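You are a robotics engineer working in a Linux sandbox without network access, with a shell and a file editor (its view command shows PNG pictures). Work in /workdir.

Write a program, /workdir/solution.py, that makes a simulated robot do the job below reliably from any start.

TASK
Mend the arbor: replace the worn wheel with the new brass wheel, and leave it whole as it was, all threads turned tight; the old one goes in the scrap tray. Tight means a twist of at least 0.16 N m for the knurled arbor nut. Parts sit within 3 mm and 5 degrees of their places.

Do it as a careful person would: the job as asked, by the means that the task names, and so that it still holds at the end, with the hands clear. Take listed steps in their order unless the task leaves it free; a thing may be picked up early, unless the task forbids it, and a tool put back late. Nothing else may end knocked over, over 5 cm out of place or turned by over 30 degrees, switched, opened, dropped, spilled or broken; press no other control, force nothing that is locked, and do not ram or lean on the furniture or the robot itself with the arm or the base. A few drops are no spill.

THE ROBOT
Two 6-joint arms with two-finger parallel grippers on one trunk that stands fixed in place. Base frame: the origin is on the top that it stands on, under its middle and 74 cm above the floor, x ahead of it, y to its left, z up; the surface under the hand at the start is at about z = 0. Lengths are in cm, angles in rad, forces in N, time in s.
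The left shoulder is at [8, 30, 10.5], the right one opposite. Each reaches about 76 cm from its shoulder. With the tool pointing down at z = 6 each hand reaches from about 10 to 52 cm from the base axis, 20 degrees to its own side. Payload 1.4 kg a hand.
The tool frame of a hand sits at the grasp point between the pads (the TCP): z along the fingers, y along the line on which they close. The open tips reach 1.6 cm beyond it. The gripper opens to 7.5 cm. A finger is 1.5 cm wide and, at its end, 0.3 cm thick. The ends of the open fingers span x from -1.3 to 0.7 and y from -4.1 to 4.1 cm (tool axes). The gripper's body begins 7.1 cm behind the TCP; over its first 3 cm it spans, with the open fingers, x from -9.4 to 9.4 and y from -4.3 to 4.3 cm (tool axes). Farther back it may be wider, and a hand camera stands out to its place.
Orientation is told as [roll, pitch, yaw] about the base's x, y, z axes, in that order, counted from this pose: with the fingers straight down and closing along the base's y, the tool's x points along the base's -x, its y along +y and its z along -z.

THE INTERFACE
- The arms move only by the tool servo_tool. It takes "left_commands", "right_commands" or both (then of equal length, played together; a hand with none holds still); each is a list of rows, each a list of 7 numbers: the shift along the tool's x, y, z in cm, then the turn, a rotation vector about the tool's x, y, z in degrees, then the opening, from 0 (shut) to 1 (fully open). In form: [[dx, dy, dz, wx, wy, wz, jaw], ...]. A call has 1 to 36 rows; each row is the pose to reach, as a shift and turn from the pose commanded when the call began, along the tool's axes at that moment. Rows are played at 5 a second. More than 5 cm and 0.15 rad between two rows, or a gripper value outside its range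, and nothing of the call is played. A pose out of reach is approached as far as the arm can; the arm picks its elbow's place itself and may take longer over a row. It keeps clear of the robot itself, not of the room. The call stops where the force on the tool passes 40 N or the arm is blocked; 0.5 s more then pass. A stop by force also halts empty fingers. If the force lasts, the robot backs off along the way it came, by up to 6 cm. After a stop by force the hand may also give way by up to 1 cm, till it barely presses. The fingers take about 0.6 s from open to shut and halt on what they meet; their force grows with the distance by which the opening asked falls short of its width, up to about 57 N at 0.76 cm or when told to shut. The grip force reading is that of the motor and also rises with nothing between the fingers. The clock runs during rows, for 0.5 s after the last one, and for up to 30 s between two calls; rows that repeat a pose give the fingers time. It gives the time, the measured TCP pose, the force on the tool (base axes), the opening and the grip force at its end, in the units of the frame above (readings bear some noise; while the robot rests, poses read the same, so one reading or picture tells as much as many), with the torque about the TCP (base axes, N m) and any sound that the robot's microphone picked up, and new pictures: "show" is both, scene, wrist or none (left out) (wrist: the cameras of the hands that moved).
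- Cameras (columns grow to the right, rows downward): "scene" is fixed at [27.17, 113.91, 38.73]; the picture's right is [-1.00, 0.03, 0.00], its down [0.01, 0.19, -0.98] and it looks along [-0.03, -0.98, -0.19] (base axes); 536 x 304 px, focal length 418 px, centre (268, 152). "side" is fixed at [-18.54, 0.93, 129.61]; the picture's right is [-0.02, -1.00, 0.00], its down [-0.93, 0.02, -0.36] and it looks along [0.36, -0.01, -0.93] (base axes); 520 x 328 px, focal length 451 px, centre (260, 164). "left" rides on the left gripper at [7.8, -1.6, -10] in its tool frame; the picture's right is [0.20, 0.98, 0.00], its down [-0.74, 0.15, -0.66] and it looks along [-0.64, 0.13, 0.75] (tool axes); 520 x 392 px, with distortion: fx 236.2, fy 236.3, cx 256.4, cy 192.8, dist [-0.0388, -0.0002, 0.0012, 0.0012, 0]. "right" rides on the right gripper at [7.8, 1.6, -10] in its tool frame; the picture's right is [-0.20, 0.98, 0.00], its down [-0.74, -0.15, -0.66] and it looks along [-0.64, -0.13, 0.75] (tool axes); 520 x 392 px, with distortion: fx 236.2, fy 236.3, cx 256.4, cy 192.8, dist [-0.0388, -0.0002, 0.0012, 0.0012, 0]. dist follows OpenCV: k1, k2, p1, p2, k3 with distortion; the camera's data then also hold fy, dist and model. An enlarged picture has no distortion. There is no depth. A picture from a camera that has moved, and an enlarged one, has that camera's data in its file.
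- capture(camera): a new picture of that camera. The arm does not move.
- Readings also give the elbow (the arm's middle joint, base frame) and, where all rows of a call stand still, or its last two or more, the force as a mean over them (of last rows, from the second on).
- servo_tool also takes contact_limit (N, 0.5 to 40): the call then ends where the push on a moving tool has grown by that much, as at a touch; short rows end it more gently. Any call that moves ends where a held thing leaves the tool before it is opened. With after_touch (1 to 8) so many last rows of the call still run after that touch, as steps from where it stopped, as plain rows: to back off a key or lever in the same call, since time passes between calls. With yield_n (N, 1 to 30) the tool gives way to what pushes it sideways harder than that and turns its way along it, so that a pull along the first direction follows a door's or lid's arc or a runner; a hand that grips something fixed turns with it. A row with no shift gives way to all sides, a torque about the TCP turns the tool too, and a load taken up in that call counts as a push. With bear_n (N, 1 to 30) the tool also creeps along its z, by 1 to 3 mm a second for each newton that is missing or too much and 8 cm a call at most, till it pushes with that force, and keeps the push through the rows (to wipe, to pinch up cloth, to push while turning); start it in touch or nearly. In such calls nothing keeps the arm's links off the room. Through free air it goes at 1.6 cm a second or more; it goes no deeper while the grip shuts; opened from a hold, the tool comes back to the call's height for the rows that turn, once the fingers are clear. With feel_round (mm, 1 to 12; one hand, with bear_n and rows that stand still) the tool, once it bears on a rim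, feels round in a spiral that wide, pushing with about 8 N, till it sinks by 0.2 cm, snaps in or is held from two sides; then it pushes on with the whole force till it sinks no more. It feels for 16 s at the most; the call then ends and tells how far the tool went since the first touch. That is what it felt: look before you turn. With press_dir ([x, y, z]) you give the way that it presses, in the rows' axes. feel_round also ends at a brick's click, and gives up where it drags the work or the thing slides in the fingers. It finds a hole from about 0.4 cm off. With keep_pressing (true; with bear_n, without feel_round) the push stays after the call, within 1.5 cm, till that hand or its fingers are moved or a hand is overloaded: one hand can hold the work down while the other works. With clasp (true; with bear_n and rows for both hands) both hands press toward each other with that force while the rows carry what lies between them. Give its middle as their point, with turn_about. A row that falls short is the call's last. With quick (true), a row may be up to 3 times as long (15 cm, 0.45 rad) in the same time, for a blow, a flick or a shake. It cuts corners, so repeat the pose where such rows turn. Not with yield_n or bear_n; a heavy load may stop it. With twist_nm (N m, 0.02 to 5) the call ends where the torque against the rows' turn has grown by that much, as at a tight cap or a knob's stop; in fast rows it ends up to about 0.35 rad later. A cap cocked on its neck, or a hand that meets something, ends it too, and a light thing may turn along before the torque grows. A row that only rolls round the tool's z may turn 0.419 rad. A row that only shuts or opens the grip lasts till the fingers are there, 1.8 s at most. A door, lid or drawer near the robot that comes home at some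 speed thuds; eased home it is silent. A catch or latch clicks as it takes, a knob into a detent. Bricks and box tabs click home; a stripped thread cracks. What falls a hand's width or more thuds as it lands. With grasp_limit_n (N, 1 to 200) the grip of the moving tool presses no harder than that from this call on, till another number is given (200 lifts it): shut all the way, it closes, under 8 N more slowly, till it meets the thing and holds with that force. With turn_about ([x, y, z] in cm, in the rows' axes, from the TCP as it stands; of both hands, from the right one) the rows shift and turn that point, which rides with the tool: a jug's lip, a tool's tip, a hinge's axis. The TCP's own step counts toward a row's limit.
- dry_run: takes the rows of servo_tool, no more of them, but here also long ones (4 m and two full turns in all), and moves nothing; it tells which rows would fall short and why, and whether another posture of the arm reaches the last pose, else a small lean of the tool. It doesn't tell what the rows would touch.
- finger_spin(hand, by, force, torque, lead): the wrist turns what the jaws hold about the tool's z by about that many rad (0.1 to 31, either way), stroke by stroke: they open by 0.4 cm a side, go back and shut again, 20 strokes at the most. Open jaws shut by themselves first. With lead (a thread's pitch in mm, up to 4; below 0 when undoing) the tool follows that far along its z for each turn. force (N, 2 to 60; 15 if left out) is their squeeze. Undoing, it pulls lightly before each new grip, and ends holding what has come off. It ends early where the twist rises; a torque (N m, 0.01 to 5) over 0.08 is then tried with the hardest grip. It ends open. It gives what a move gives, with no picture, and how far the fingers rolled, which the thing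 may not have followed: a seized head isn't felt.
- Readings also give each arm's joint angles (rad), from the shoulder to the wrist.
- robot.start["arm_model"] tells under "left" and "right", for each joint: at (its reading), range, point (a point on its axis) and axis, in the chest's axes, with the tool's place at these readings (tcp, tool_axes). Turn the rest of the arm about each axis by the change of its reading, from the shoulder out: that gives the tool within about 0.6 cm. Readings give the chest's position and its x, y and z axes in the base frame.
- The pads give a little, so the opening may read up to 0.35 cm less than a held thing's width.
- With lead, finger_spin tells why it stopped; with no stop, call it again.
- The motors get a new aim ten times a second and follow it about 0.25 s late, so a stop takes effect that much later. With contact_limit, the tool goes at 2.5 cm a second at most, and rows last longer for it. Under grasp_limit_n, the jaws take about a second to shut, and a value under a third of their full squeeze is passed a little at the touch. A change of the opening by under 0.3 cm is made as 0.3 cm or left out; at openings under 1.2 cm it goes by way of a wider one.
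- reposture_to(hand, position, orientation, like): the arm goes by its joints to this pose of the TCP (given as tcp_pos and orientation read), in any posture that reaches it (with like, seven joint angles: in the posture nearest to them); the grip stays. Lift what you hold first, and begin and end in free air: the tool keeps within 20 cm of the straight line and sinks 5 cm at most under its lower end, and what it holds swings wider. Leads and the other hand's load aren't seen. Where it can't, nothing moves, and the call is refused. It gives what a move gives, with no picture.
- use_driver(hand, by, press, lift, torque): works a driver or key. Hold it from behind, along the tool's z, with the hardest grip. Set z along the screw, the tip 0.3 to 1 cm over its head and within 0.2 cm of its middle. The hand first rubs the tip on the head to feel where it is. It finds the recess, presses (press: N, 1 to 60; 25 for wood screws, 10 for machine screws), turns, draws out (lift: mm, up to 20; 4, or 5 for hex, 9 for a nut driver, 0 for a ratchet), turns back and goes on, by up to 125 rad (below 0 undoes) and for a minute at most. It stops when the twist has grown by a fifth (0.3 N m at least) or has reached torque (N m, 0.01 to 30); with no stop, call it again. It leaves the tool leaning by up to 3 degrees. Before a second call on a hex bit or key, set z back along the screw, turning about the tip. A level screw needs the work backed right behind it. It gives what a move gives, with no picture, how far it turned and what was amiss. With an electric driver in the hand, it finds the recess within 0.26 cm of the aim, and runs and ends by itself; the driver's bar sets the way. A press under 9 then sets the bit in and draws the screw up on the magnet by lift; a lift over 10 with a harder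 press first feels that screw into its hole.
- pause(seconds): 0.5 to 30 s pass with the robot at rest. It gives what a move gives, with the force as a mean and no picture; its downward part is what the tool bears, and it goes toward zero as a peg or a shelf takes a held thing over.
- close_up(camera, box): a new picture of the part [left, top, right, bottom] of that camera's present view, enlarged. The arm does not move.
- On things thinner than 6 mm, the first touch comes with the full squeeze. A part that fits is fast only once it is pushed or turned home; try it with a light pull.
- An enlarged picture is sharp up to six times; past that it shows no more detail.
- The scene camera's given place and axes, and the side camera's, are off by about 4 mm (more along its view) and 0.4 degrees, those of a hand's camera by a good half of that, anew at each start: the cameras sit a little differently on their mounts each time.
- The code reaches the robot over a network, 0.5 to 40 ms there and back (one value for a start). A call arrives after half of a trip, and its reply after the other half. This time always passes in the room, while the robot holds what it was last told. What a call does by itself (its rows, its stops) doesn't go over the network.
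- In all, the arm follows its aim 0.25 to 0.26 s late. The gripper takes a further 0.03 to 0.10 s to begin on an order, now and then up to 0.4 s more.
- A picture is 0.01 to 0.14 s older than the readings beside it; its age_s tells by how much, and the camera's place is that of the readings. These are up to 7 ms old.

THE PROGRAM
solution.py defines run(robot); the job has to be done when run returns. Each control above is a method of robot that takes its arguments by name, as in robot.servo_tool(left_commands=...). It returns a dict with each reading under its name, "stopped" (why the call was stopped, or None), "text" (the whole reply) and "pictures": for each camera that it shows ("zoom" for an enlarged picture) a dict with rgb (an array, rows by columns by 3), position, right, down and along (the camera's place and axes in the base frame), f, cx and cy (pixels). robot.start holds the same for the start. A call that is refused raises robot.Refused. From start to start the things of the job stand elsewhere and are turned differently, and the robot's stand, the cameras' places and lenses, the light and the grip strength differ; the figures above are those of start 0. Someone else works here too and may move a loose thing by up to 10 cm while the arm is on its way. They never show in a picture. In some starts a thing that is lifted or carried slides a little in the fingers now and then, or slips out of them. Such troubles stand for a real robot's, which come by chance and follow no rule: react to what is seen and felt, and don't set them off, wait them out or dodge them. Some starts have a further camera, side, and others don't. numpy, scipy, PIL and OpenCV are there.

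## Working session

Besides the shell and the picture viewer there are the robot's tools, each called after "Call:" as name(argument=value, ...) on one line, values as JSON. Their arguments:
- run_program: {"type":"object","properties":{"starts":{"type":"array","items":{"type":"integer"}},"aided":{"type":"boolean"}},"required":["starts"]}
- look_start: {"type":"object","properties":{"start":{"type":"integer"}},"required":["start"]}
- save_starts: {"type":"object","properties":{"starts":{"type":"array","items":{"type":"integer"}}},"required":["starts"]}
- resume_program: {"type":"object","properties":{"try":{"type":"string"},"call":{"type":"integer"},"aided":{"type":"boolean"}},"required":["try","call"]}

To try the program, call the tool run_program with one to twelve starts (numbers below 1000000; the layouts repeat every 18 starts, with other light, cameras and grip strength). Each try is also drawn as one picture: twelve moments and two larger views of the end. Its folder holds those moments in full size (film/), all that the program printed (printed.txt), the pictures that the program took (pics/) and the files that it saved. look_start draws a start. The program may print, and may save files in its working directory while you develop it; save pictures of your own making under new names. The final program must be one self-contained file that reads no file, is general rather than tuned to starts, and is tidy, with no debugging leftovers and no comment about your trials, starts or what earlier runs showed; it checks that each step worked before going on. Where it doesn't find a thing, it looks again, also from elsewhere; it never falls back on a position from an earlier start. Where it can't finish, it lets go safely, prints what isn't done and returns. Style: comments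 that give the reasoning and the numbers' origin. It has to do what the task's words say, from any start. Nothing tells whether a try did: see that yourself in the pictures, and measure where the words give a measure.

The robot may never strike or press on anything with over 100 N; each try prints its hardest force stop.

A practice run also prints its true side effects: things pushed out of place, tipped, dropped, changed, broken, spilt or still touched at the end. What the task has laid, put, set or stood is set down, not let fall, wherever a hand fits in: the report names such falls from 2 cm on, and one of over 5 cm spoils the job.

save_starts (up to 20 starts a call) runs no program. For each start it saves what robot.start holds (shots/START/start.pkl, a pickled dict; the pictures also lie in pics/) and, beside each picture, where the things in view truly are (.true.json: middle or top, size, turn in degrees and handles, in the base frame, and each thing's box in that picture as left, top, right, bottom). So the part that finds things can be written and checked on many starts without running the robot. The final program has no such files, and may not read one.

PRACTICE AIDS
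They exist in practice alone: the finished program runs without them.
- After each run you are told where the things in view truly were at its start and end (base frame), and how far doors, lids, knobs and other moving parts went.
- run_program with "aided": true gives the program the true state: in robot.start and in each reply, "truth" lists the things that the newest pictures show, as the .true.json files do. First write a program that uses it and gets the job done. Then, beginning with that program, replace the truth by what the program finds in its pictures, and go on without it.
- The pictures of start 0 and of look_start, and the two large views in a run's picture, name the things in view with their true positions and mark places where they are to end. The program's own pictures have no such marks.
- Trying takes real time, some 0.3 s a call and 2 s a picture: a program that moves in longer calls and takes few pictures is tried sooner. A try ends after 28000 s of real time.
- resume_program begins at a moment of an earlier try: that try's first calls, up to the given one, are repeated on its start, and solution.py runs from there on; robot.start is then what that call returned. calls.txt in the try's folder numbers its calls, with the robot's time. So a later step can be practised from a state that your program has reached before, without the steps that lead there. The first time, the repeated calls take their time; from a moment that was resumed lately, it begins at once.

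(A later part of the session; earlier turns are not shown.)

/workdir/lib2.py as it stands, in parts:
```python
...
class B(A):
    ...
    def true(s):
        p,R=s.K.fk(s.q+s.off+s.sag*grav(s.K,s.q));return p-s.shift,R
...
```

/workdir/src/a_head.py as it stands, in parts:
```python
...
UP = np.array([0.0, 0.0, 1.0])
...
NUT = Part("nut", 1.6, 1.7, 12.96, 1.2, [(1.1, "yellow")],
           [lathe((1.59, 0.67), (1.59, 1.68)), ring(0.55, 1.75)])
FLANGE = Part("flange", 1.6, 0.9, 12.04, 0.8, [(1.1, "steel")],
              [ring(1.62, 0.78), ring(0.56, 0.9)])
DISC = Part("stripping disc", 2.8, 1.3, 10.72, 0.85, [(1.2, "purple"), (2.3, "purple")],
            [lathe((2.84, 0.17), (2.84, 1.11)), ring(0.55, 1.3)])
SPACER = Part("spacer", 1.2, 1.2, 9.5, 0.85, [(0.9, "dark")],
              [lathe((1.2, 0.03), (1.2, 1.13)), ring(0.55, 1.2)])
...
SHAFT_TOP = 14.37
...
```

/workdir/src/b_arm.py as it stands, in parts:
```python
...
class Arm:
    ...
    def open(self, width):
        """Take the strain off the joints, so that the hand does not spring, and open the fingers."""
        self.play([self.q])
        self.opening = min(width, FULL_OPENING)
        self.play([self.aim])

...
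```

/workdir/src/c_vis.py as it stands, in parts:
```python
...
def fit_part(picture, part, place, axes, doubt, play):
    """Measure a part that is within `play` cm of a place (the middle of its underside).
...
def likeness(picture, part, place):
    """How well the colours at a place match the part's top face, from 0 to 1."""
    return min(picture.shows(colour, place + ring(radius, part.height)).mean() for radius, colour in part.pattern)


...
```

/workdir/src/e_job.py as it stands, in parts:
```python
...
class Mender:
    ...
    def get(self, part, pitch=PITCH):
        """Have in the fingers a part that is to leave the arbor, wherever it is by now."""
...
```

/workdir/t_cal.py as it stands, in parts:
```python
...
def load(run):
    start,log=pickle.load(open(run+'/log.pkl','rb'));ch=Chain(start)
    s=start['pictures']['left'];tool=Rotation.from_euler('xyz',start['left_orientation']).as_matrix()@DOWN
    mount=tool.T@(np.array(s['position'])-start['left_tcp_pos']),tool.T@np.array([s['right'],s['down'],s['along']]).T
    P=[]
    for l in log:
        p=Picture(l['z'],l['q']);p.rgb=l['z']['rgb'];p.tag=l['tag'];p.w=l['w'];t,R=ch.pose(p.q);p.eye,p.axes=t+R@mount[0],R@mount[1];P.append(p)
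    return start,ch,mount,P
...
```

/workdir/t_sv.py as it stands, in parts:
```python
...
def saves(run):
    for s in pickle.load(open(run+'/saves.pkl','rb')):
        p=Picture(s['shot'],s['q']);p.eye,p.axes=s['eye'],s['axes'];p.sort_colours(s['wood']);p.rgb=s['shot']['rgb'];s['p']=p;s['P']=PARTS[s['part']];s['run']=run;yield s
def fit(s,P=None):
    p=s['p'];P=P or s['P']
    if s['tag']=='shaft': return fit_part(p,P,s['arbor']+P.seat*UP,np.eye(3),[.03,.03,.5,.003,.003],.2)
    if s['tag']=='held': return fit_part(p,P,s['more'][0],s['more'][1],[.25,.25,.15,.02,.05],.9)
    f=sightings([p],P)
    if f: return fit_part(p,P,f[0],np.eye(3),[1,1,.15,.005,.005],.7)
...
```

```bash
cd /workdir && cat src/e_job.py src/z_dev.py
```

```text
# ---------------------------------------------------------------- the job

FIRM = 45  # grip with which a part does not swivel when it meets the shaft
TIGHT = 0.46  # N m as read; up to 0.15 of that is the arm's friction, which leaves twice the 0.16 asked


class Mender:
    """The steps of the job. Each may be begun again after a mishap, since it first looks what is done."""

    def __init__(self, robot):
        self.arm = Arm(robot)
        self.bench = Bench(self.arm)
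        self.pitch = PITCH  # the pitch at which what is in the hand lies level
        self.tight_height = None  # of the nut as it was found

    def holds(self, part):
        """The pads give, so the opening reads up to 0.35 cm under the part's width."""
        return self.arm.opening == 0 and -0.5 < self.arm.width - 2 * part.radius < 0.25

    def grip(self, part, force=FIRM):
        self.arm.close(force)
        if not self.holds(part):
            raise Mishap("the fingers closed to %.1f cm, not on the %s" % (self.arm.width, part.name))

    def over_shaft(self, z, spin=0):
        return self.arm.chain.reach(self.bench.arbor + z * UP, spin, self.pitch)

    def height_on_shaft(self, part):
        """Look from above: the height of the part's underside, or None if it is not on the shaft."""
        bench = self.bench
        bench.fly(bench.arbor)
        self.arm.open(FULL_OPENING)
        picture = bench.look_at_arbor()[0]
        heights = np.arange(part.seat, SHAFT_TOP, 0.3)
        likenesses = [likeness(picture, part, bench.arbor + z * UP) for z in heights]
        fits = [fit_part(picture, part, bench.arbor + z * UP, np.eye(3), [0.03, 0.03, 0.5, 0.003, 0.003], 0.2)
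                for z, like in zip(heights, likenesses) if like > max(0.5, max(likenesses) - 0.15)]
        LOG('  shaft', part.name, np.array(likenesses)[:6], [(round(f[0][2], 2), round(f[2], 2)) for f in fits], TRUTH(part))
        SAVE('shaft', picture, part, bench)
        # The shaft's own edges make a fair outline too, so a place above the seat must fit clearly better.
        return max(fits, key=lambda fit: fit[2] - 0.1 * (fit[0][2] > part.seat + 0.3))[0][2] if fits else None

    # ------------------------------------------------------------ the nut

    def stroke_limit(self):
        """How far the hand can swing each way round the nut, in degrees."""
        top = NUT.seat + THREAD_LENGTH + NUT.hold + 0.1
        for limit in range(85, 20, -5):
            ends = [self.over_shaft(top, spin) for spin in (-limit, 0, limit)]
            if all(q is not None for q in ends) and self.arm.allows(ends):
                return limit
        raise GiveUp("the hand cannot turn at the nut")

    def swing(self, z, spin, **options):
        """Turn the hand about the shaft. The fingers are off the wrist's axis, so the whole arm moves."""
        now = self.arm.attitude()[0]
        spins = np.linspace(now, spin, int(abs(spin - now) / 7.5) + 2)[1:]
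        self.arm.glide([self.over_shaft(z, each) for each in spins], **options)

    def straddle_nut(self, z, spin):
        self.arm.open(2 * NUT.radius + 1.6)
        self.arm.line(self.over_shaft(z))
        self.swing(z, spin)

    def undo_nut(self, height):
        """Unscrew stroke by stroke, till the nut follows a light pull. It ends in the fingers."""
        self.pitch = PITCH
        arm, limit = self.arm, self.stroke_limit()
        lead, free = THREAD_PITCH * 2 * limit / 360, NUT.seat + THREAD_LENGTH + NUT.hold
        z = min(height + NUT.hold, free)
        self.straddle_nut(z, -limit)
        for stroke in range(int(THREAD_LENGTH / lead) + 6):
            arm.settle(self.over_shaft(z, -limit), within=0.25)
            self.grip(NUT, FIRM if stroke < 2 else 25)  # only breaking it loose takes a firm grip
            z = min(z + lead, free)
            if z == free:
                self.swing(z, 0)
                before = arm.grip_point()
                arm.creep(before + 0.9 * UP)  # some 8 N on a nut that is still on the thread
                LOG('  pull', round(arm.grip_point()[2] - before[2], 2), arm.force)
                if arm.grip_point()[2] - before[2] > 0.35:
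                    return self.grip(NUT)
            self.swing(z, limit)
            LOG('  undo', stroke, arm.twist, arm.force, arm.width, TRUTH(NUT, self))
            arm.open(2 * NUT.radius + 1.6)
            self.swing(z, -limit)
        raise Mishap("the nut did not come off")

    def run_nut_down(self, height):
        """Screw the nut on, from in the fingers or from above, till it takes the tightening twist."""
        arm, limit = self.arm, self.stroke_limit()
        lead, z = THREAD_PITCH * 2 * limit / 360, height + NUT.hold
        twists = [0]
        if self.holds(NUT):
            self.swing(arm.grip_point()[2] - 0.2, limit)  # backwards first, to find the thread's start
        else:
            self.straddle_nut(z, limit)
        for stroke in range(int(THREAD_LENGTH / lead) + 6):
            if not self.holds(NUT):
                arm.settle(self.over_shaft(z, limit), within=0.25)
            self.grip(NUT, 35)  # the pads slip at about 0.5 N m, which spares the thread
            z = max(z - lead, NUT.seat + NUT.hold)
            press = 0.25 if stroke < 3 else 0  # some 3 N help the thread to catch
            try:
                self.swing(arm.grip_point()[2] - lead - press, -limit, twist_nm=0.27)
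                stiff = False
            except Mishap as e:
                LOG('  ', e)
                stiff = True
            LOG('  down', stroke, arm.twist, arm.force, arm.width, arm.attitude(), TRUTH(NUT, self))
            arm.open(2 * NUT.radius + 1.6)
            if stiff:
                arm.forget_aim()
                twists.append(self.tighten(z))
                if twists[-1] >= TIGHT or min(twists[-2:]) >= 0.33:  # twice all that the pads hold will do
                    return
            self.swing(z, limit)
        raise Mishap("the nut did not come tight")

    def tighten(self, z):
        """Turn on in small steps till the twist reads TIGHT; the greatest twist that was felt."""
        arm, most = self.arm, 0
        self.swing(z, 20)
        arm.settle(self.over_shaft(z, 20))
        self.grip(NUT, 55)
        offset = arm.q - self.over_shaft(z, 20)
        for spin in np.arange(19, -20, -0.8):  # held back, the wrist gives 0.13 N m more at each step
            arm.play([self.over_shaft(z, spin) + offset])
            most = max(most, arm.twist)
            LOG('   tighten', round(spin, 1), arm.twist, arm.force, TRUTH(NUT))
            if most >= TIGHT:
                break
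        arm.open(2 * NUT.radius + 1.6)
        return most

    # ------------------------------------------------------------ taking and laying

    def lift_off(self, part, height, pitch):
        """Take the top part off the shaft."""
        arm = self.arm
        if part is NUT:
            self.undo_nut(height)
        else:
            self.pitch = pitch
            self.bench.fly(self.bench.arbor, 0, pitch)
            arm.open(2 * part.radius + 1.9)
            arm.line(self.over_shaft(height + part.hold))
            arm.settle(self.over_shaft(height + part.hold))
            self.grip(part)
        self.slide_to(SHAFT_TOP + 0.7 + part.hold)
        LOG('  lifted', part.name, arm.width, TRUTH(part, self))
        if not self.holds(part):
            raise Mishap("the %s slipped" % part.name)

    def slide_to(self, z):
        """Move the grip along the shaft to this height, in stages, so that a jam builds little force."""
        arm = self.arm
        start, (tcp, tool) = arm.grip_point()[2], arm.chain.pose(arm.q)
        for rise in np.linspace(0, z - start, int(abs(z - start) / 1.6) + 2)[1:]:
            arm.line(arm.chain.solve(tcp + rise * UP, tool, arm.q), step=0.3)
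            LOG('    slide', arm.chain.pose(arm.q)[0] - tcp - rise * UP, arm.force)
            if abs(arm.grip_point()[2] - start - rise) > 1.0:
                raise Mishap("a part jammed on the shaft")

    def lay_down(self, part):
        """Lay the held part on a bare spot, after a last look that it still is bare."""
        arm, bench = self.arm, self.bench
        spot, spin = bench.bare_spot(part, self.pitch)
        bench.fly(spot, spin, self.pitch)
        arm.line(arm.chain.reach_leaning(spot + 11 * UP, spin, self.pitch), step=1.5)
        room = spot + lathe(*[(radius, 0) for radius in np.linspace(0.5, part.radius + 1, 4)])
        bare = bench.look().shows("wood", room).mean()
        LOG('  bare', bare)
        if bare < 0.85:
            bench.survey()
            raise Mishap("the spot for the %s is no longer bare" % part.name)
        self.set_down(part, spot, spin, 1.6)
        bench.places[part.name] = spot

    def set_down(self, part, place, spin, release):
        """Lower the held part till it bears with a few newtons, open by `release` cm and rise."""
        arm = self.arm
        for above, step in ((4, 1.5), (1, 1), (-0.3, 0.25)):
            arm.line(arm.chain.reach_leaning(place + (part.hold + above) * UP, spin, self.pitch), step)
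        LOG('  set', part.name, arm.grip_point() - place - part.hold * UP, arm.force, TRUTH(part, self))
        if not self.holds(part):
            raise Mishap("the %s slipped" % part.name)
        arm.open(arm.width + release)
        arm.line(arm.chain.reach_leaning(arm.grip_point() + 4 * UP, spin, self.pitch))

    def look_close(self, part, place):
        """Hover over a place, follow the part if it has moved, and measure it: place and spin, or None."""
        arm, bench = self.arm, self.bench
        for _ in range(3):
            spin, self.pitch = bench.choose_attitude(place + part.hold * UP, 2 * part.radius + 1.9, (PITCH, 18, 26))
            bench.fly(place, spin, self.pitch)
            arm.open(2 * part.radius + 1.9)
            arm.line(arm.chain.reach(place + (part.hold + 4) * UP, spin, self.pitch), step=1.5)
            picture = bench.look((260, 110), 2)
            found = sightings([picture], part) or sightings([bench.look()], part)
            found = [at for at in found if all(length(at - decoy) > 2 for decoy in bench.decoys.get(part.name, []))]
            SAVE('table', picture, part, bench)
            if not found:
                return None
            seen = min(found, key=lambda at: length(at - place))
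            if length((seen - place)[:2]) < 1.5:
                exact, axis, share = fit_part(picture, part, seen, np.eye(3), [1, 1, 0.12, 0.005, 0.005], 0.7)
                LOG('  close', part.name, place, seen, exact, axis, round(share, 2), TRUTH(part))
                return (exact, spin) if share > 0.3 else None
            place = seen
        return None

    def pick_up(self, part):
        """Find a loose part and take it."""
        arm = self.arm
        for candidate in self.bench.candidates(part):
            found = self.look_close(part, candidate)
            if found is not None:
                break
        else:
            raise GiveUp("the %s was not found" % part.name)
        place, spin = found
        self.bench.places[part.name] = place * [1, 1, 0]
        goals = [arm.chain.reach(place + (part.hold + above) * UP, spin, self.pitch) for above in (2, 0)]
        arm.line(goals[0])
        arm.line(goals[1], step=0.35)
        arm.settle(goals[1])
        self.grip(part)
        LOG('  gripped', arm.grip_point() - place - part.hold * UP, arm.force, arm.width)
        arm.line(goals[0])
        if not self.holds(part):
            raise Mishap("the %s slipped" % part.name)
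        del self.bench.places[part.name]

    # ------------------------------------------------------------ onto the shaft

    def see_held(self, part, height, doubt):
        """Measure the held part, whose underside is at this height to within `doubt`.

        Returns where the grip must go to put the bore on the tip, or None if the part lies askew.
        """
        arm, tip = self.arm, self.bench.arbor + SHAFT_TOP * UP
        picture = self.bench.look_at_arbor()[0]
        axes, guess = turn(arm.chain.bearing(tip) * UP), np.r_[arm.grip_point()[:2], height]
        place, axis, share = fit_part(picture, part, guess, axes, [0.3, 0.3, doubt, 0.03, 0.08], 1.0)
        LOG('   held', part.name, 'in hand', axes.T @ (place - guess), 'at', place - self.bench.arbor, np.degrees(axes.T @ axis)[:2], round(share, 2), TRUTH(part, rel=True))
        SAVE('held', picture, part, self.bench, guess, axes)
        return arm.grip_point() + tip - place if share > 0.3 and axis[2] > np.cos(np.radians(6)) else None

    def thread_on(self, part):
        """Push the held part's bore onto the shaft's tip; the grip's height where it entered, or None.

        The tip's chamfer catches the bore from 2 mm off. A part that lands on the tip all the same
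        is measured there, where its height is certain; last, the places 2 mm round the aim are tried.
        """
        arm, hang, doubt = self.arm, part.hold, 0.15
        self.bench.fly(self.bench.arbor, 0, self.pitch)
        arm.line(self.over_shaft(SHAFT_TOP + hang + 0.7), step=0.4)
        for aside in [np.zeros(3)] * 3 + list(ring(0.2, 0, 5)):
            for _ in range(3):
                entry = self.see_held(part, arm.grip_point()[2] - hang, doubt)
                if entry is None:
                    return None
                if length((entry + aside - arm.grip_point())[:2]) < 0.25:
                    break
                arm.creep(entry + aside + 0.5 * UP)
            arm.creep(entry + aside + 0.15 * UP, settle=True)
            LOG('   near', arm.grip_point() - entry - aside, TRUTH(part, self, rel=True))
            arm.creep(entry + aside - 0.8 * UP)  # at most some 8 N on the tip
            depth = entry[2] - arm.grip_point()[2]
            LOG('  push', aside, round(depth, 2), arm.force, TRUTH(part, self, rel=True))
            if depth > (0.25 if part is NUT else 0.45):  # the nut stops on its thread, 0.4 cm down
                return entry[2]
            arm.play([arm.q] * 2)
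            entry = self.see_held(part, SHAFT_TOP, 0.005)
            if entry is not None:
                hang, doubt = entry[2] - SHAFT_TOP, 0.005
            arm.creep(arm.grip_point() + (max(depth, 0) + 0.6) * UP)
        return None

    # ------------------------------------------------------------ the steps

    def get(self, part, pitch=PITCH):
        """Have in the fingers a part that is to leave the arbor, wherever it is by now."""
        if not self.holds(part):
            height = self.height_on_shaft(part)
            if part is NUT and self.tight_height is None:
                self.tight_height = height
            if height is None:
                self.pick_up(part)
            else:
                self.lift_off(part, height, pitch)

    def park(self, part):
        self.get(part)
        self.lay_down(part)

    def scrap(self, part):
        """Lay a part in the tray. A far tray takes more pitch, so it is gripped at that pitch."""
        arm, bench = self.arm, self.bench
        down = (TRAY_FLOOR + part.hold) * UP
        middle, axes = bench.find_tray()
        pitch = next((p for p in range(PITCH, 30, 3) if arm.chain.reach(middle + down + 4 * UP, 20, p) is not None), 30)
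        self.get(part, pitch)
        for _ in range(4):
            ways = bench.approaches(middle + down, 2 * part.radius + 1, self.pitch, range(-45, 46, 15))
            spin = next((spin for _, spin, path in ways if arm.allows(path)), 0)
            bench.fly(middle, spin, self.pitch)
            arm.line(arm.chain.reach_leaning(middle + 11 * UP, spin, self.pitch), step=1.5)
            tray = bench.tray_in([bench.look()])
            if tray is None:
                bench.survey()
                tray = bench.find_tray()
            elif length(tray[0] - middle) < 2:
                break
            middle = tray[0]
        else:
            raise Mishap("the tray is not where it was seen")
        self.set_down(part, tray[0] + TRAY_FLOOR * UP, spin, 1.0)
        picture = bench.look(*AHEAD)
        SAVE('tray', picture, part, bench)
        found = sightings([picture], part)
        LOG('  in tray', found, tray[0])
        if not any(length(place - tray[0]) < 3.5 for place in found):
            raise Mishap("the %s is not seen in the tray" % part.name)

    def mount(self, part):
        """Slide a part down the shaft to its seat, and see that it sits there."""
        arm = self.arm
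        if not self.holds(part):
            lying = part.name in self.bench.places
            height = None if lying else self.height_on_shaft(part)
            if height is None:
                self.pick_up(part)
            elif height < part.seat + 0.3:
                return
            else:
                self.lift_off(part, height, PITCH)
        entry = self.thread_on(part)
        if entry is None:
            self.lay_down(part)
            raise Mishap("the %s would not go onto the shaft as it was held" % part.name)
        self.slide_to(entry - SHAFT_TOP + part.seat - 0.2)
        arm.open(2 * part.radius + 1.9)
        height = self.height_on_shaft(part)
        if height is None or height > part.seat + 0.3:
            raise Mishap("the %s is not on its seat" % part.name)

    def fasten(self, part):
        """Screw the nut on, and see that it is tight as far down as it was before."""
        height = None if self.holds(part) or part.name in self.bench.places else self.height_on_shaft(part)
        if height is None:
            if not self.holds(part):
                self.pick_up(part)
            if self.thread_on(part) is None:
                self.lay_down(part)
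                raise Mishap("the nut would not go onto the shaft as it was held")
            height = part.seat + THREAD_LENGTH
        self.run_nut_down(height)
        height = self.height_on_shaft(part)
        if height is None:
            raise Mishap("the nut is not on the shaft")
        if height > self.tight_height + 0.2:
            self.park(part)
            raise Mishap("the nut came tight too high up")

    def recover(self, part):
        """Get back to a known state: a part that is still well held stays in the fingers."""
        arm = self.arm
        if not self.holds(part):
            arm.open(max(arm.width, 2 * part.radius) + 1)
        arm.forget_aim()

    def attempt(self, step, part):
        for _ in range(6):
            try:
                return step(part)
            except (Mishap, self.arm.robot.Refused) as mishap:
                print("Trying again with the %s: %s" % (part.name, mishap))
                LOG('MISHAP', part.name, mishap, self.arm.grip_point(), TRUTH(part))
                MISHAP()
                self.recover(part)
        raise GiveUp("too many mishaps with the " + part.name)


def run(robot):
    mender = Mender(robot)
    bench = mender.bench
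    steps = [(mender.park, part) for part in (NUT, FLANGE, DISC, SPACER)] + [(mender.scrap, WORN)]
    steps += [(mender.mount, part) for part in (BRASS, SPACER, DISC, FLANGE)] + [(mender.fasten, NUT)]
    bench.find_arbor()
    bench.places[BRASS.name] = next(bench.candidates(BRASS))
    for step, part in steps:
        LOG('==', step.__name__, part.name)
        mender.attempt(step, part)
    bench.fly(bench.foot + [25, 0, 0], height=20)


# ---- dev only
import pickle, traceback
np.set_printoptions(precision=2, suppress=True, linewidth=250, legacy='1.25')
_S = dict(n=0, t=0, truth=None, saves=[], mish=0, arbor=None)
_NAMES = {'nut': 'knurled arbor nut', 'flange': 'arbor flange', 'spacer': 'arbor spacer'}
class _Rec:
    def __init__(s, rb): s.rb = rb; s.start = rb.start; s.Refused = rb.Refused
    def __getattr__(s, k):
        def f(**kw):
            _S['n'] += 1
            r = getattr(s.rb, k)(**kw); _S['t'] = r.get('time_s', _S['t'])
            if r.get('truth'):
                _S['truth'] = r['truth']
                for t in r['truth']:
                    if t['name'] in ('steel wire wheel', 'stripping disc') and _S['arbor'] is None: _S['arbor'] = np.array(t['centre']) * [1, 1, 0]
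            for l in r['text'].split('\n'):
                if 'sound' in l or 'heard' in l or 'microphone' in l: LOG('SOUND', l)
            return r
        return f
_LOGF = open('log.txt', 'w')
def LOG(*a): print('%d/%ds' % (_S['n'], _S['t']), *a, file=_LOGF, flush=True)
def TRUTH(part, m=None, rel=False):
    if not _S['truth']: return ''
    T = [t for t in _S['truth'] if t['name'] == _NAMES.get(part.name, part.name)]
    T = [t for t in T if not (length((t['centre'] - _S['arbor'])[:2]) < .5 and t['centre'][2] < 8)]
    return ' '.join('T%s y%d t%d' % (np.array(t['centre']) - (_S['arbor'] if rel else 0) - part.height / 2 * UP, t['yaw'], t['tilt']) for t in T)
_init = Picture.__init__
def _init2(s, shot, q): _init(s, shot, q); s.shot = shot
Picture.__init__ = _init2
def SAVE(tag, p, part, bench, *more):
    _S['saves'].append(dict(tag=tag, n=_S['n'], shot=p.shot, q=p.q, eye=p.eye, axes=p.axes, part=part.name, wood=bench.wood, arbor=bench.arbor, more=more, truth=TRUTH(part, rel=True)))
def MISHAP():
    _S['mish'] += 1; _S['rb'].pause(seconds=2); _S['rb'].capture(camera='scene'); LOG('  now', *[p.name[:4] + TRUTH(p) for p in (NUT, FLANGE, DISC, SPACER, WORN, BRASS)]); LOG([f.name for f in traceback.extract_tb(__import__('sys').exc_info()[2])])
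    if _S['mish'] > MAXMISHAP: raise SystemError('dev stop')
_play = Arm.play
_TR = []
def _play2(s, path, **kw):
    try: _play(s, path, **kw)
    finally: _TR.append('%d %.1f %s g%s cmd-g%s lag%s F%s T%.2f w%.2f %s' % (_S['n'], _S['t'], '<'.join(f.name for f in traceback.extract_stack()[-2:-5:-1]), s.grip_point(), s.chain.pose(s.aim)[0] - s.chain.pose(s.q)[0], ((s.aim - s.q) * 1e3).round().astype(int), s.force, s.twist, s.width, s.attitude().round()))
Arm.play = _play2
_run = run
def run(robot):
    _S['rb'] = _Rec(robot)
    try: _run(_S['rb'])
    finally:
        open('trace.txt', 'w').write('\n'.join(_TR))
        pickle.dump(_S['saves'], open('saves.pkl', 'wb'))
```

```bash
cd /workdir && cat t_sv.py ed.py t_show.py t_all.py m.sh src/x1.py; ls; ls runs | tr '\n' ' '
```

```text
import pickle,sys,time,glob,re
exec(''.join(open('src/'+f).read() for f in ('a_head.py','b_arm.py','c_vis.py')))
np.set_printoptions(precision=2,suppress=True,linewidth=200,legacy='1.25')
PARTS={p.name:p for p in (NUT,FLANGE,DISC,SPACER,WORN,BRASS)}
def saves(run):
    for s in pickle.load(open(run+'/saves.pkl','rb')):
        p=Picture(s['shot'],s['q']);p.eye,p.axes=s['eye'],s['axes'];p.sort_colours(s['wood']);p.rgb=s['shot']['rgb'];s['p']=p;s['P']=PARTS[s['part']];s['run']=run;yield s
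def fit(s,P=None):
    p=s['p'];P=P or s['P']
    if s['tag']=='shaft': return fit_part(p,P,s['arbor']+P.seat*UP,np.eye(3),[.03,.03,.5,.003,.003],.2)
    if s['tag']=='held': return fit_part(p,P,s['more'][0],s['more'][1],[.25,.25,.15,.02,.05],.9)
    f=sightings([p],P)
    if f: return fit_part(p,P,f[0],np.eye(3),[1,1,.15,.005,.005],.7)
def crop(s,r,size=380,draw=True):
    p,P=s['p'],s['P'];pl,ax,sh=r;R=turn(np.cross(UP,ax));c=p.pixels(pl+P.height*.7*UP);h=(P.radius+.5)*p.focal/length(pl-p.eye)*1.1;k=size/2/h
    M=np.array([[k,0,size/2-k*c[0]],[0,k,size/2-k*c[1]]]);im=cv2.warpAffine(np.ascontiguousarray(p.rgb[...,::-1]),M,(size,size),flags=cv2.INTER_CUBIC);im=(255*(im/255)**.7).astype(np.uint8)
    for b in P.bodies if draw else ():
        W=pl+b@R.T
        for u in p.pixels(silhouette(W,p.pixels(W),6)[0]): cv2.circle(im,tuple(np.rint(M@[*u,1]).astype(int)),1,(0,255,0),-1)
    cv2.putText(im,'%s %d %.2f'%(s['tag'],s['n'],sh),(3,14),0,.5,(0,255,255));return im
def sheet(o,cols=4):
    while len(o)%cols:o.append(o[0]*0)
    cv2.imwrite('view/m.png',np.vstack([np.hstack(o[i:i+cols]) for i in range(0,len(o),cols)]))
if __name__=='__main__':
    o=[];seen=set()
    for s in saves(sys.argv[1]):
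        k=s['tag']+' '+s['part']
        if len(sys.argv)>2:
            if not re.search(sys.argv[2],k+' %d'%s['n']):continue
        elif k in seen:continue
        seen.add(k);r=fit(s)
        if r:o.append(crop(s,r))
    sheet(o)
import re
def sub(f,a,b,n=1):
    s=open('src/'+f).read(); assert s.count(a)>=1,(f,a); open('src/'+f,'w').write(s.replace(a,b) if n==0 else s.replace(a,b,n))
def put(f,text,name=None):
    """replace the def of the same name (or of `name`) by text"""
    text=text.strip('\n');m=re.match(r'( *)def (\w+)',text) if text else None
    s=open('src/'+f).read();name=name or m.group(2)
    k=re.search(r'^( *)def %s\(.*\n(?:\1 +.*\n|\n(?=\n*\1 +\S))*'%name,s,re.M);assert k,name
    open('src/'+f,'w').write(s[:k.start()]+(text+'\n' if text else '')+s[k.end()+(0 if text else 1):])
from t_sv import *
o=[]
for a in sys.argv[1:]:
  r,pat=a.split(':')
  for s in saves('runs/'+r):
    if re.search(pat,'%s %s %d'%(s['tag'],s['part'],s['n'])):
        p=s['p'];im=np.ascontiguousarray(p.rgb[...,::-1]);cv2.putText(im,'%s %s %d'%(s['tag'],s['part'],s['n']),(3,14),0,.5,(0,255,255));o.append(im);print(s['n'],sightings([p],s['P'])[:3],s['truth'])
sheet(o[:9],3)
from t_sv import *
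o={}
for r in sorted(sum([glob.glob('runs/%s_*'%x) for x in sys.argv[2:]],[])):
  seen=set()
  for s in saves(r):
    k=s['tag']+' '+s['part']
    if re.search(sys.argv[1],k) and k not in seen:
        seen.add(k);f=fit(s)
        if f:o.setdefault(k,[]).append(crop(s,f,110,False))
n=max(map(len,o.values()))
sheet(sum([v+[v[0]*0]*(n-len(v)) for v in o.values()],[]),n)
#!/bin/bash
# m.sh cols scale [run] [grep pattern]
R=${3:-$(ls -d runs/* | tail -1)}
python3 mont.py view/m.png $1 $(ls $R/pics/*.png | grep -v /000_ | grep -E "${4:-.}")
python3 -c "
import cv2
i=cv2.imread('view/m.png');cv2.imwrite('view/m.png',cv2.resize(i,None,fx=$2,fy=$2,interpolation=cv2.INTER_AREA))"
def _run(robot):
    m=Mender(robot);a=m.arm;b=m.bench;b.find_arbor();rs=np.random.RandomState(int(abs(b.arbor[0])*1e4))
    for P in (NUT,FLANGE,DISC,SPACER,WORN):
        try:
            m.lift_off(P,P.seat,PITCH);r=rs.uniform(.3,5);an=rs.uniform(0,6.28);u=turn(an*UP)[:,0]
            if u@(b.arbor-b.foot)>8:u=-u
            b.fly(b.arbor+r*u);a.opening=a.width+1;robot.servo_tool(left_commands=a.rows([a.aim]));robot.pause(seconds=4)
            b.fly(b.arbor,rs.uniform(-60,60));a.open(7.5);SAVE('drop',b.look(),P,b);T=TRUTH(P,rel=True)
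            if not T:robot.capture(camera='scene');T=TRUTH(P,rel=True)
            print(P.name[:4],(r*u)[:2].round(1),T)
        except Exception as e:print(P.name,e);return
__pycache__
ba1.py
build.sh
ed.py
fit1.py
lib1.py
lib2.py
m.sh
mont.py
old
pics
runs
shots
showlog.py
solution.py
src
start0
t_all.py
t_cal.py
t_cal2.py
t_col.py
t_dim.py
t_fin.py
t_held.py
t_id.py
t_pl.py
t_show.py
t_st.py
t_sv.py
tools_list.py
tools_sum.py
view
vis1.py
002_start0 003_start16 004_start10 004_start16 004_start5 005_start16 006_start16 007_start16 008_start16 009_start16 010_start16 011_start16 012_start11 012_start12 012_start16 012_start3 013_start0 014_start0 015_start0 015_start6 016_start0 016_start3 016_start6 017_start0 017_start1 017_start6 018_start1 018_start7 019_start10 019_start11 019_start12 019_start16 019_start17 019_start3 019_start4 019_start5 019_start7 019_start8 019_start9 020_start0 020_start1 020_start3 020_start4 020_start5 020_start6 020_start7 020_start8 
```

```bash
cd /workdir && cat > t_cf.py <<'EOF'
from t_sv import *
import collections
above={'flange':NUT,'stripping disc':FLANGE,'spacer':DISC,'worn wheel':SPACER,'brass wheel':SPACER}
def test(p,part,arbor):
    heights = np.arange(part.seat, SHAFT_TOP, 0.3)
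    L=[likeness(p, part, arbor + z * UP) for z in heights]
    fits=[fit_part(p, part, arbor + z * UP, np.eye(3), [0.03, 0.03, 0.5, 0.003, 0.003], 0.2) for z,l in zip(heights,L) if l>max(.5,max(L)-.15)]
    b=max(fits, key=lambda fit: fit[2] - 0.1 * (fit[0][2] > part.seat + 0.3)) if fits else None
    return L[0],max(L),(b[0][2]-part.seat if b else -9),(b[2] if b else 0)
R=collections.defaultdict(list)
for r in sorted(sum([glob.glob('runs/%s_*'%x) for x in sys.argv[1:]],[])):
  for s in saves(r):
    if s['tag']!='shaft':continue
    if r.endswith('019_start3') and s['part'] in('spacer',) and s['n']>200: continue
    R['T '+s['part']].append((*test(s['p'],s['P'],s['arbor']),r[5:],s['n']))
    if s['part'] in above: R['F %s over %s'%(above[s['part']].name,s['part'])].append((*test(s['p'],above[s['part']],s['arbor']),r[5:],s['n']))
for k,v in sorted(R.items()):
    a=np.array([x[:4] for x in v]);print(k,len(v),'min',a.min(0),'max',a.max(0))
    for x in v:
        if (k[0]=='T' and (abs(x[2])>.2 or x[0]<.7)) or (k[0]=='F' and x[2]>-9): print('     ',np.array(x[:4]),x[4:])
EOF
time python3 t_cf.py 017 019 2>&1 | cut -c1-150 | head -90
```

```text
F flange over stripping disc 27 min [ 0.13  0.14 -9.    0.  ] max [0.16 0.72 1.8  0.62]
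      [0.14 0.51 1.7  0.41] ('019_start12', 323)
      [0.15 0.61 1.41 0.59] ('019_start4', 156)
      [0.16 0.6  1.8  0.62] ('019_start4', 328)
      [0.15 0.7  1.58 0.47] ('019_start7', 154)
      [0.15 0.72 1.41 0.5 ] ('019_start7', 344)
F nut over flange 28 min [ 0.  0. -9.  0.] max [ 0.07  0.14 -9.    0.  ]
F spacer over brass wheel 13 min [ 0.  0. -9.  0.] max [ 0.08  0.12 -9.    0.  ]
F spacer over worn wheel 13 min [ 0.35  0.44 -9.    0.  ] max [0.67 0.69 1.04 0.58]
      [0.6  0.6  0.41 0.51] ('017_start1', 206)
      [0.67 0.69 1.04 0.58] ('017_start6', 246)
      [0.65 0.67 0.35 0.49] ('019_start16', 207)
      [0.51 0.52 0.27 0.56] ('019_start17', 207)
      [0.62 0.63 0.43 0.54] ('019_start8', 213)
F stripping disc over spacer 26 min [ 0.  0. -9.  0.] max [ 0.  0. -9.  0.]
T brass wheel 13 min [ 0.82  0.82 -0.06  0.49] max [0.88 0.88 0.   0.7 ]
T flange 28 min [ 0.14  0.14 -9.    0.  ] max [1.   1.   0.07 0.85]
      [ 0.14  0.14 -9.    0.  ] ('017_start6', 151)
T nut 26 min [ 1.    1.   -0.04  0.8 ] max [1.   1.   0.03 0.98]
T spacer 26 min [ 0.79  0.79 -0.04  0.64] max [0.85 0.85 0.07 0.86]
T stripping disc 27 min [ 0.83  0.84 -0.06  0.61] max [0.85 0.85 0.04 0.81]
T worn wheel 13 min [0.73 0.73 0.01 0.5 ] max [0.88 0.88 0.09 0.69]
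real	0m16.313s
user	0m15.453s
sys	0m0.611s
```

```bash
cd /workdir && python3 t_all.py 'table|shaft' 017 019 && python3 -c "
import cv2;print(cv2.imread('view/m.png').shape)"
```

```text
(1210, 1540, 3)
```

View /workdir/view/m.png

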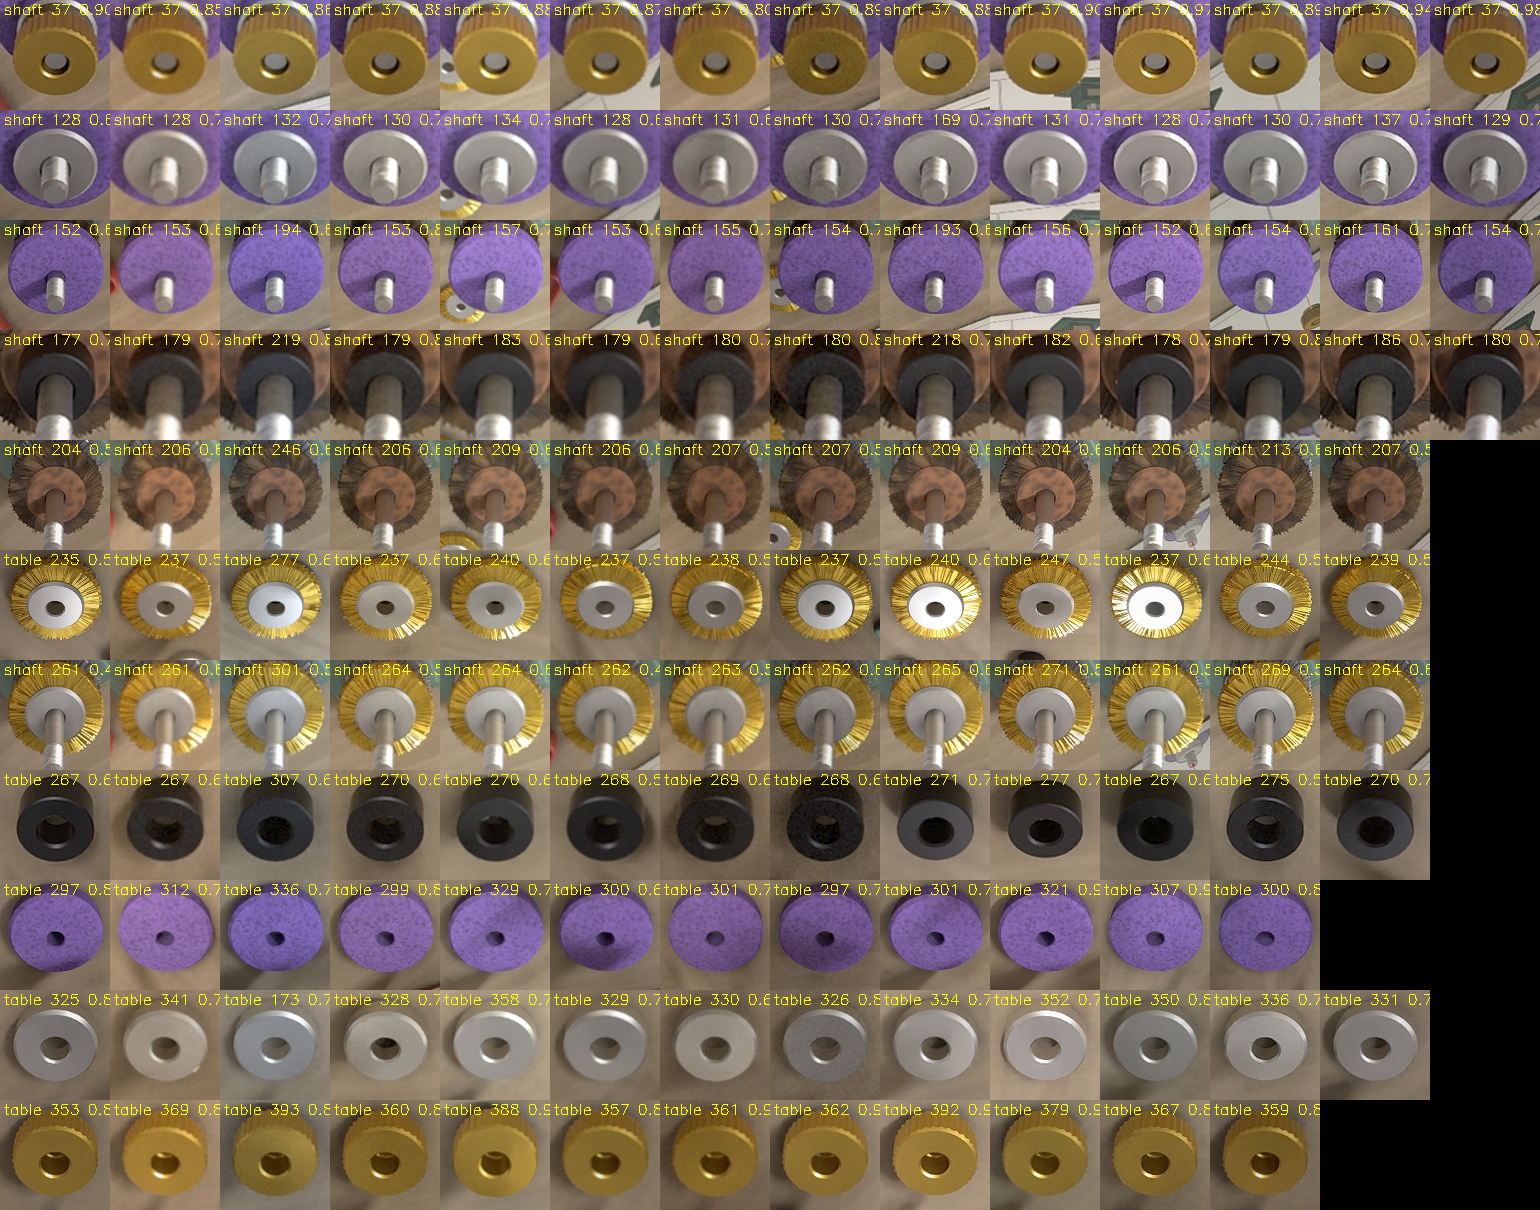

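```bash
cd /workdir && ls shots | tr '\n' ' '; ls shots/7 shots/7/pics; python3 - <<'EOF'
import json,glob,numpy as np,cv2
o=[]
for s in range(18):
    fs=glob.glob('shots/%d/pics/*.true.json'%s)
    if not fs: continue
    T={}
    for f in fs:
        j=json.load(open(f)); j=j if isinstance(j,list) else j.get('things',j)
        for t in j: T[(t['name'],tuple(np.round(t.get('centre',t.get('top')))))]=t
    if s==7:
        for t in T.values(): print({k:v for k,v in t.items() if k not in('box',)})
    im=np.full((240,300,3),255,np.uint8);P=lambda x,y:(int((65-y)*3),int((68-x)*3))
    for t in T.values():
        c=t.get('centre',t.get('top'));sz=t['size'];a=np.radians(t['yaw']);R=np.array([[np.cos(a),-np.sin(a)],[np.sin(a),np.cos(a)]])
        pts=np.array([P(*(c[:2]+R@(np.array(sz[:2])/2*k))) for k in([1,1],[1,-1],[-1,-1],[-1,1])])
        col=(0,0,255) if 'tray' in t['name'] else (0,180,220) if 'brass' in t['name'] else (0,0,0)
        cv2.polylines(im,[pts],True,col)
    for r in (21,43):cv2.circle(im,P(8,30),r*3,(255,150,0))
    cv2.putText(im,str(s),(3,14),0,.5,(0,0,0));cv2.rectangle(im,(0,0),(299,239),(0,0,0));o.append(im)
o.append(o[0]*0)
cv2.imwrite('view/m.png',np.vstack([np.hstack(o[i:i+6]) for i in range(0,18,6)]))
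EOF
```

```text
0 1 10 11 12 13 14 15 16 17 3 4 5 6 7 8 9 shots/7:
pics
start.pkl

shots/7/pics:
000_left.json
000_left.png
000_left.true.json
000_right.json
000_right.png
000_right.true.json
000_scene.json
000_scene.png
000_scene.true.json
000_side.json
000_side.png
000_side.true.json
{'name': 'steel wire wheel', 'centre': [31.5, 10.0, 6.5], 'size': [5.6, 5.6, 1.2], 'yaw': -90.0, 'tilt': 0, 'foot_top_z': [5.9, 7.1]}
{'name': 'brass wheel', 'centre': [22.9, 29.0, 0.6], 'size': [5.6, 5.6, 1.2], 'yaw': -26.0, 'tilt': 0, 'foot_top_z': [0.0, 1.2]}
{'name': 'stripping disc', 'centre': [31.5, 10.0, 11.4], 'size': [5.6, 5.6, 1.3], 'yaw': -90.0, 'tilt': 0, 'foot_top_z': [10.7, 12.0]}
{'name': 'arbor flange', 'centre': [31.5, 10.0, 12.5], 'size': [3.2, 3.2, 0.9], 'yaw': -90.0, 'tilt': 0, 'foot_top_z': [12.0, 12.9]}
{'name': 'knurled arbor nut', 'centre': [31.5, 10.0, 13.8], 'size': [3.2, 3.2, 1.7], 'yaw': -90.0, 'tilt': 0, 'foot_top_z': [13.0, 14.7]}
{'name': 'worn wheel', 'centre': [31.5, 10.0, 8.9], 'size': [5.6, 5.6, 1.2], 'yaw': -90.0, 'tilt': 0, 'foot_top_z': [8.3, 9.5]}
{'name': 'scrap', 'top': [21.9, -6.5, 0.4], 'size': [11.4, 9.4], 'yaw': -89.0}
{'name': 'pedal body', 'centre': [40.5, 35.5, 3.9], 'size': [8.7, 3.0, 7.8], 'yaw': -90.0, 'tilt': 0, 'foot_top_z': [0.0, 7.8]}
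{'name': 'pedal dust cap', 'centre': [32.5, 33.2, 1.1], 'size': [2.7, 2.7, 2.1], 'yaw': -90.0, 'tilt': 0, 'foot_top_z': [0.0, 2.1]}
{'name': 'knurled axle nut', 'centre': [32.5, 39.5, 0.6], 'size': [1.8, 1.8, 1.1], 'yaw': -90.0, 'tilt': 0, 'foot_top_z': [0.0, 1.1]}
{'name': 'small green bearing', 'centre': [26.0, 39.5, 1.7], 'size': [1.9, 1.9, 0.7], 'yaw': -90.0, 'tilt': 0, 'foot_top_z': [1.3, 2.0]}
{'name': 'large red bearing', 'centre': [26.0, 45.0, 1.7], 'size': [2.2, 2.2, 0.8], 'yaw': -90.0, 'tilt': 0, 'foot_top_z': [1.3, 2.1]}
{'name': 'pedal reflector', 'centre': [26.0, 50.6, 3.7], 'size': [0.7, 1.6, 6.4], 'yaw': -90.0, 'tilt': 0, 'foot_top_z': [0.5, 6.9]}
{'name': 'arbor leaflet', 'centre': [51.0, -2.9, 13.3], 'size': [42.0, 19.3, 26.5], 'yaw': -77.0, 'tilt': 0, 'foot_top_z': [0.0, 26.5]}
{'name': 'pedal reflector', 'centre': [26.0, 54.2, 3.7], 'size': [0.7, 1.6, 6.4], 'yaw': -90.0, 'tilt': 0, 'foot_top_z': [0.5, 6.9]}
{'name': 'scrap tray', 'centre': [21.9, -6.5, 1.4], 'size': [12.0, 10.0, 2.8], 'yaw': -89.0, 'tilt': 0, 'foot_top_z': [0.0, 2.8]}
```

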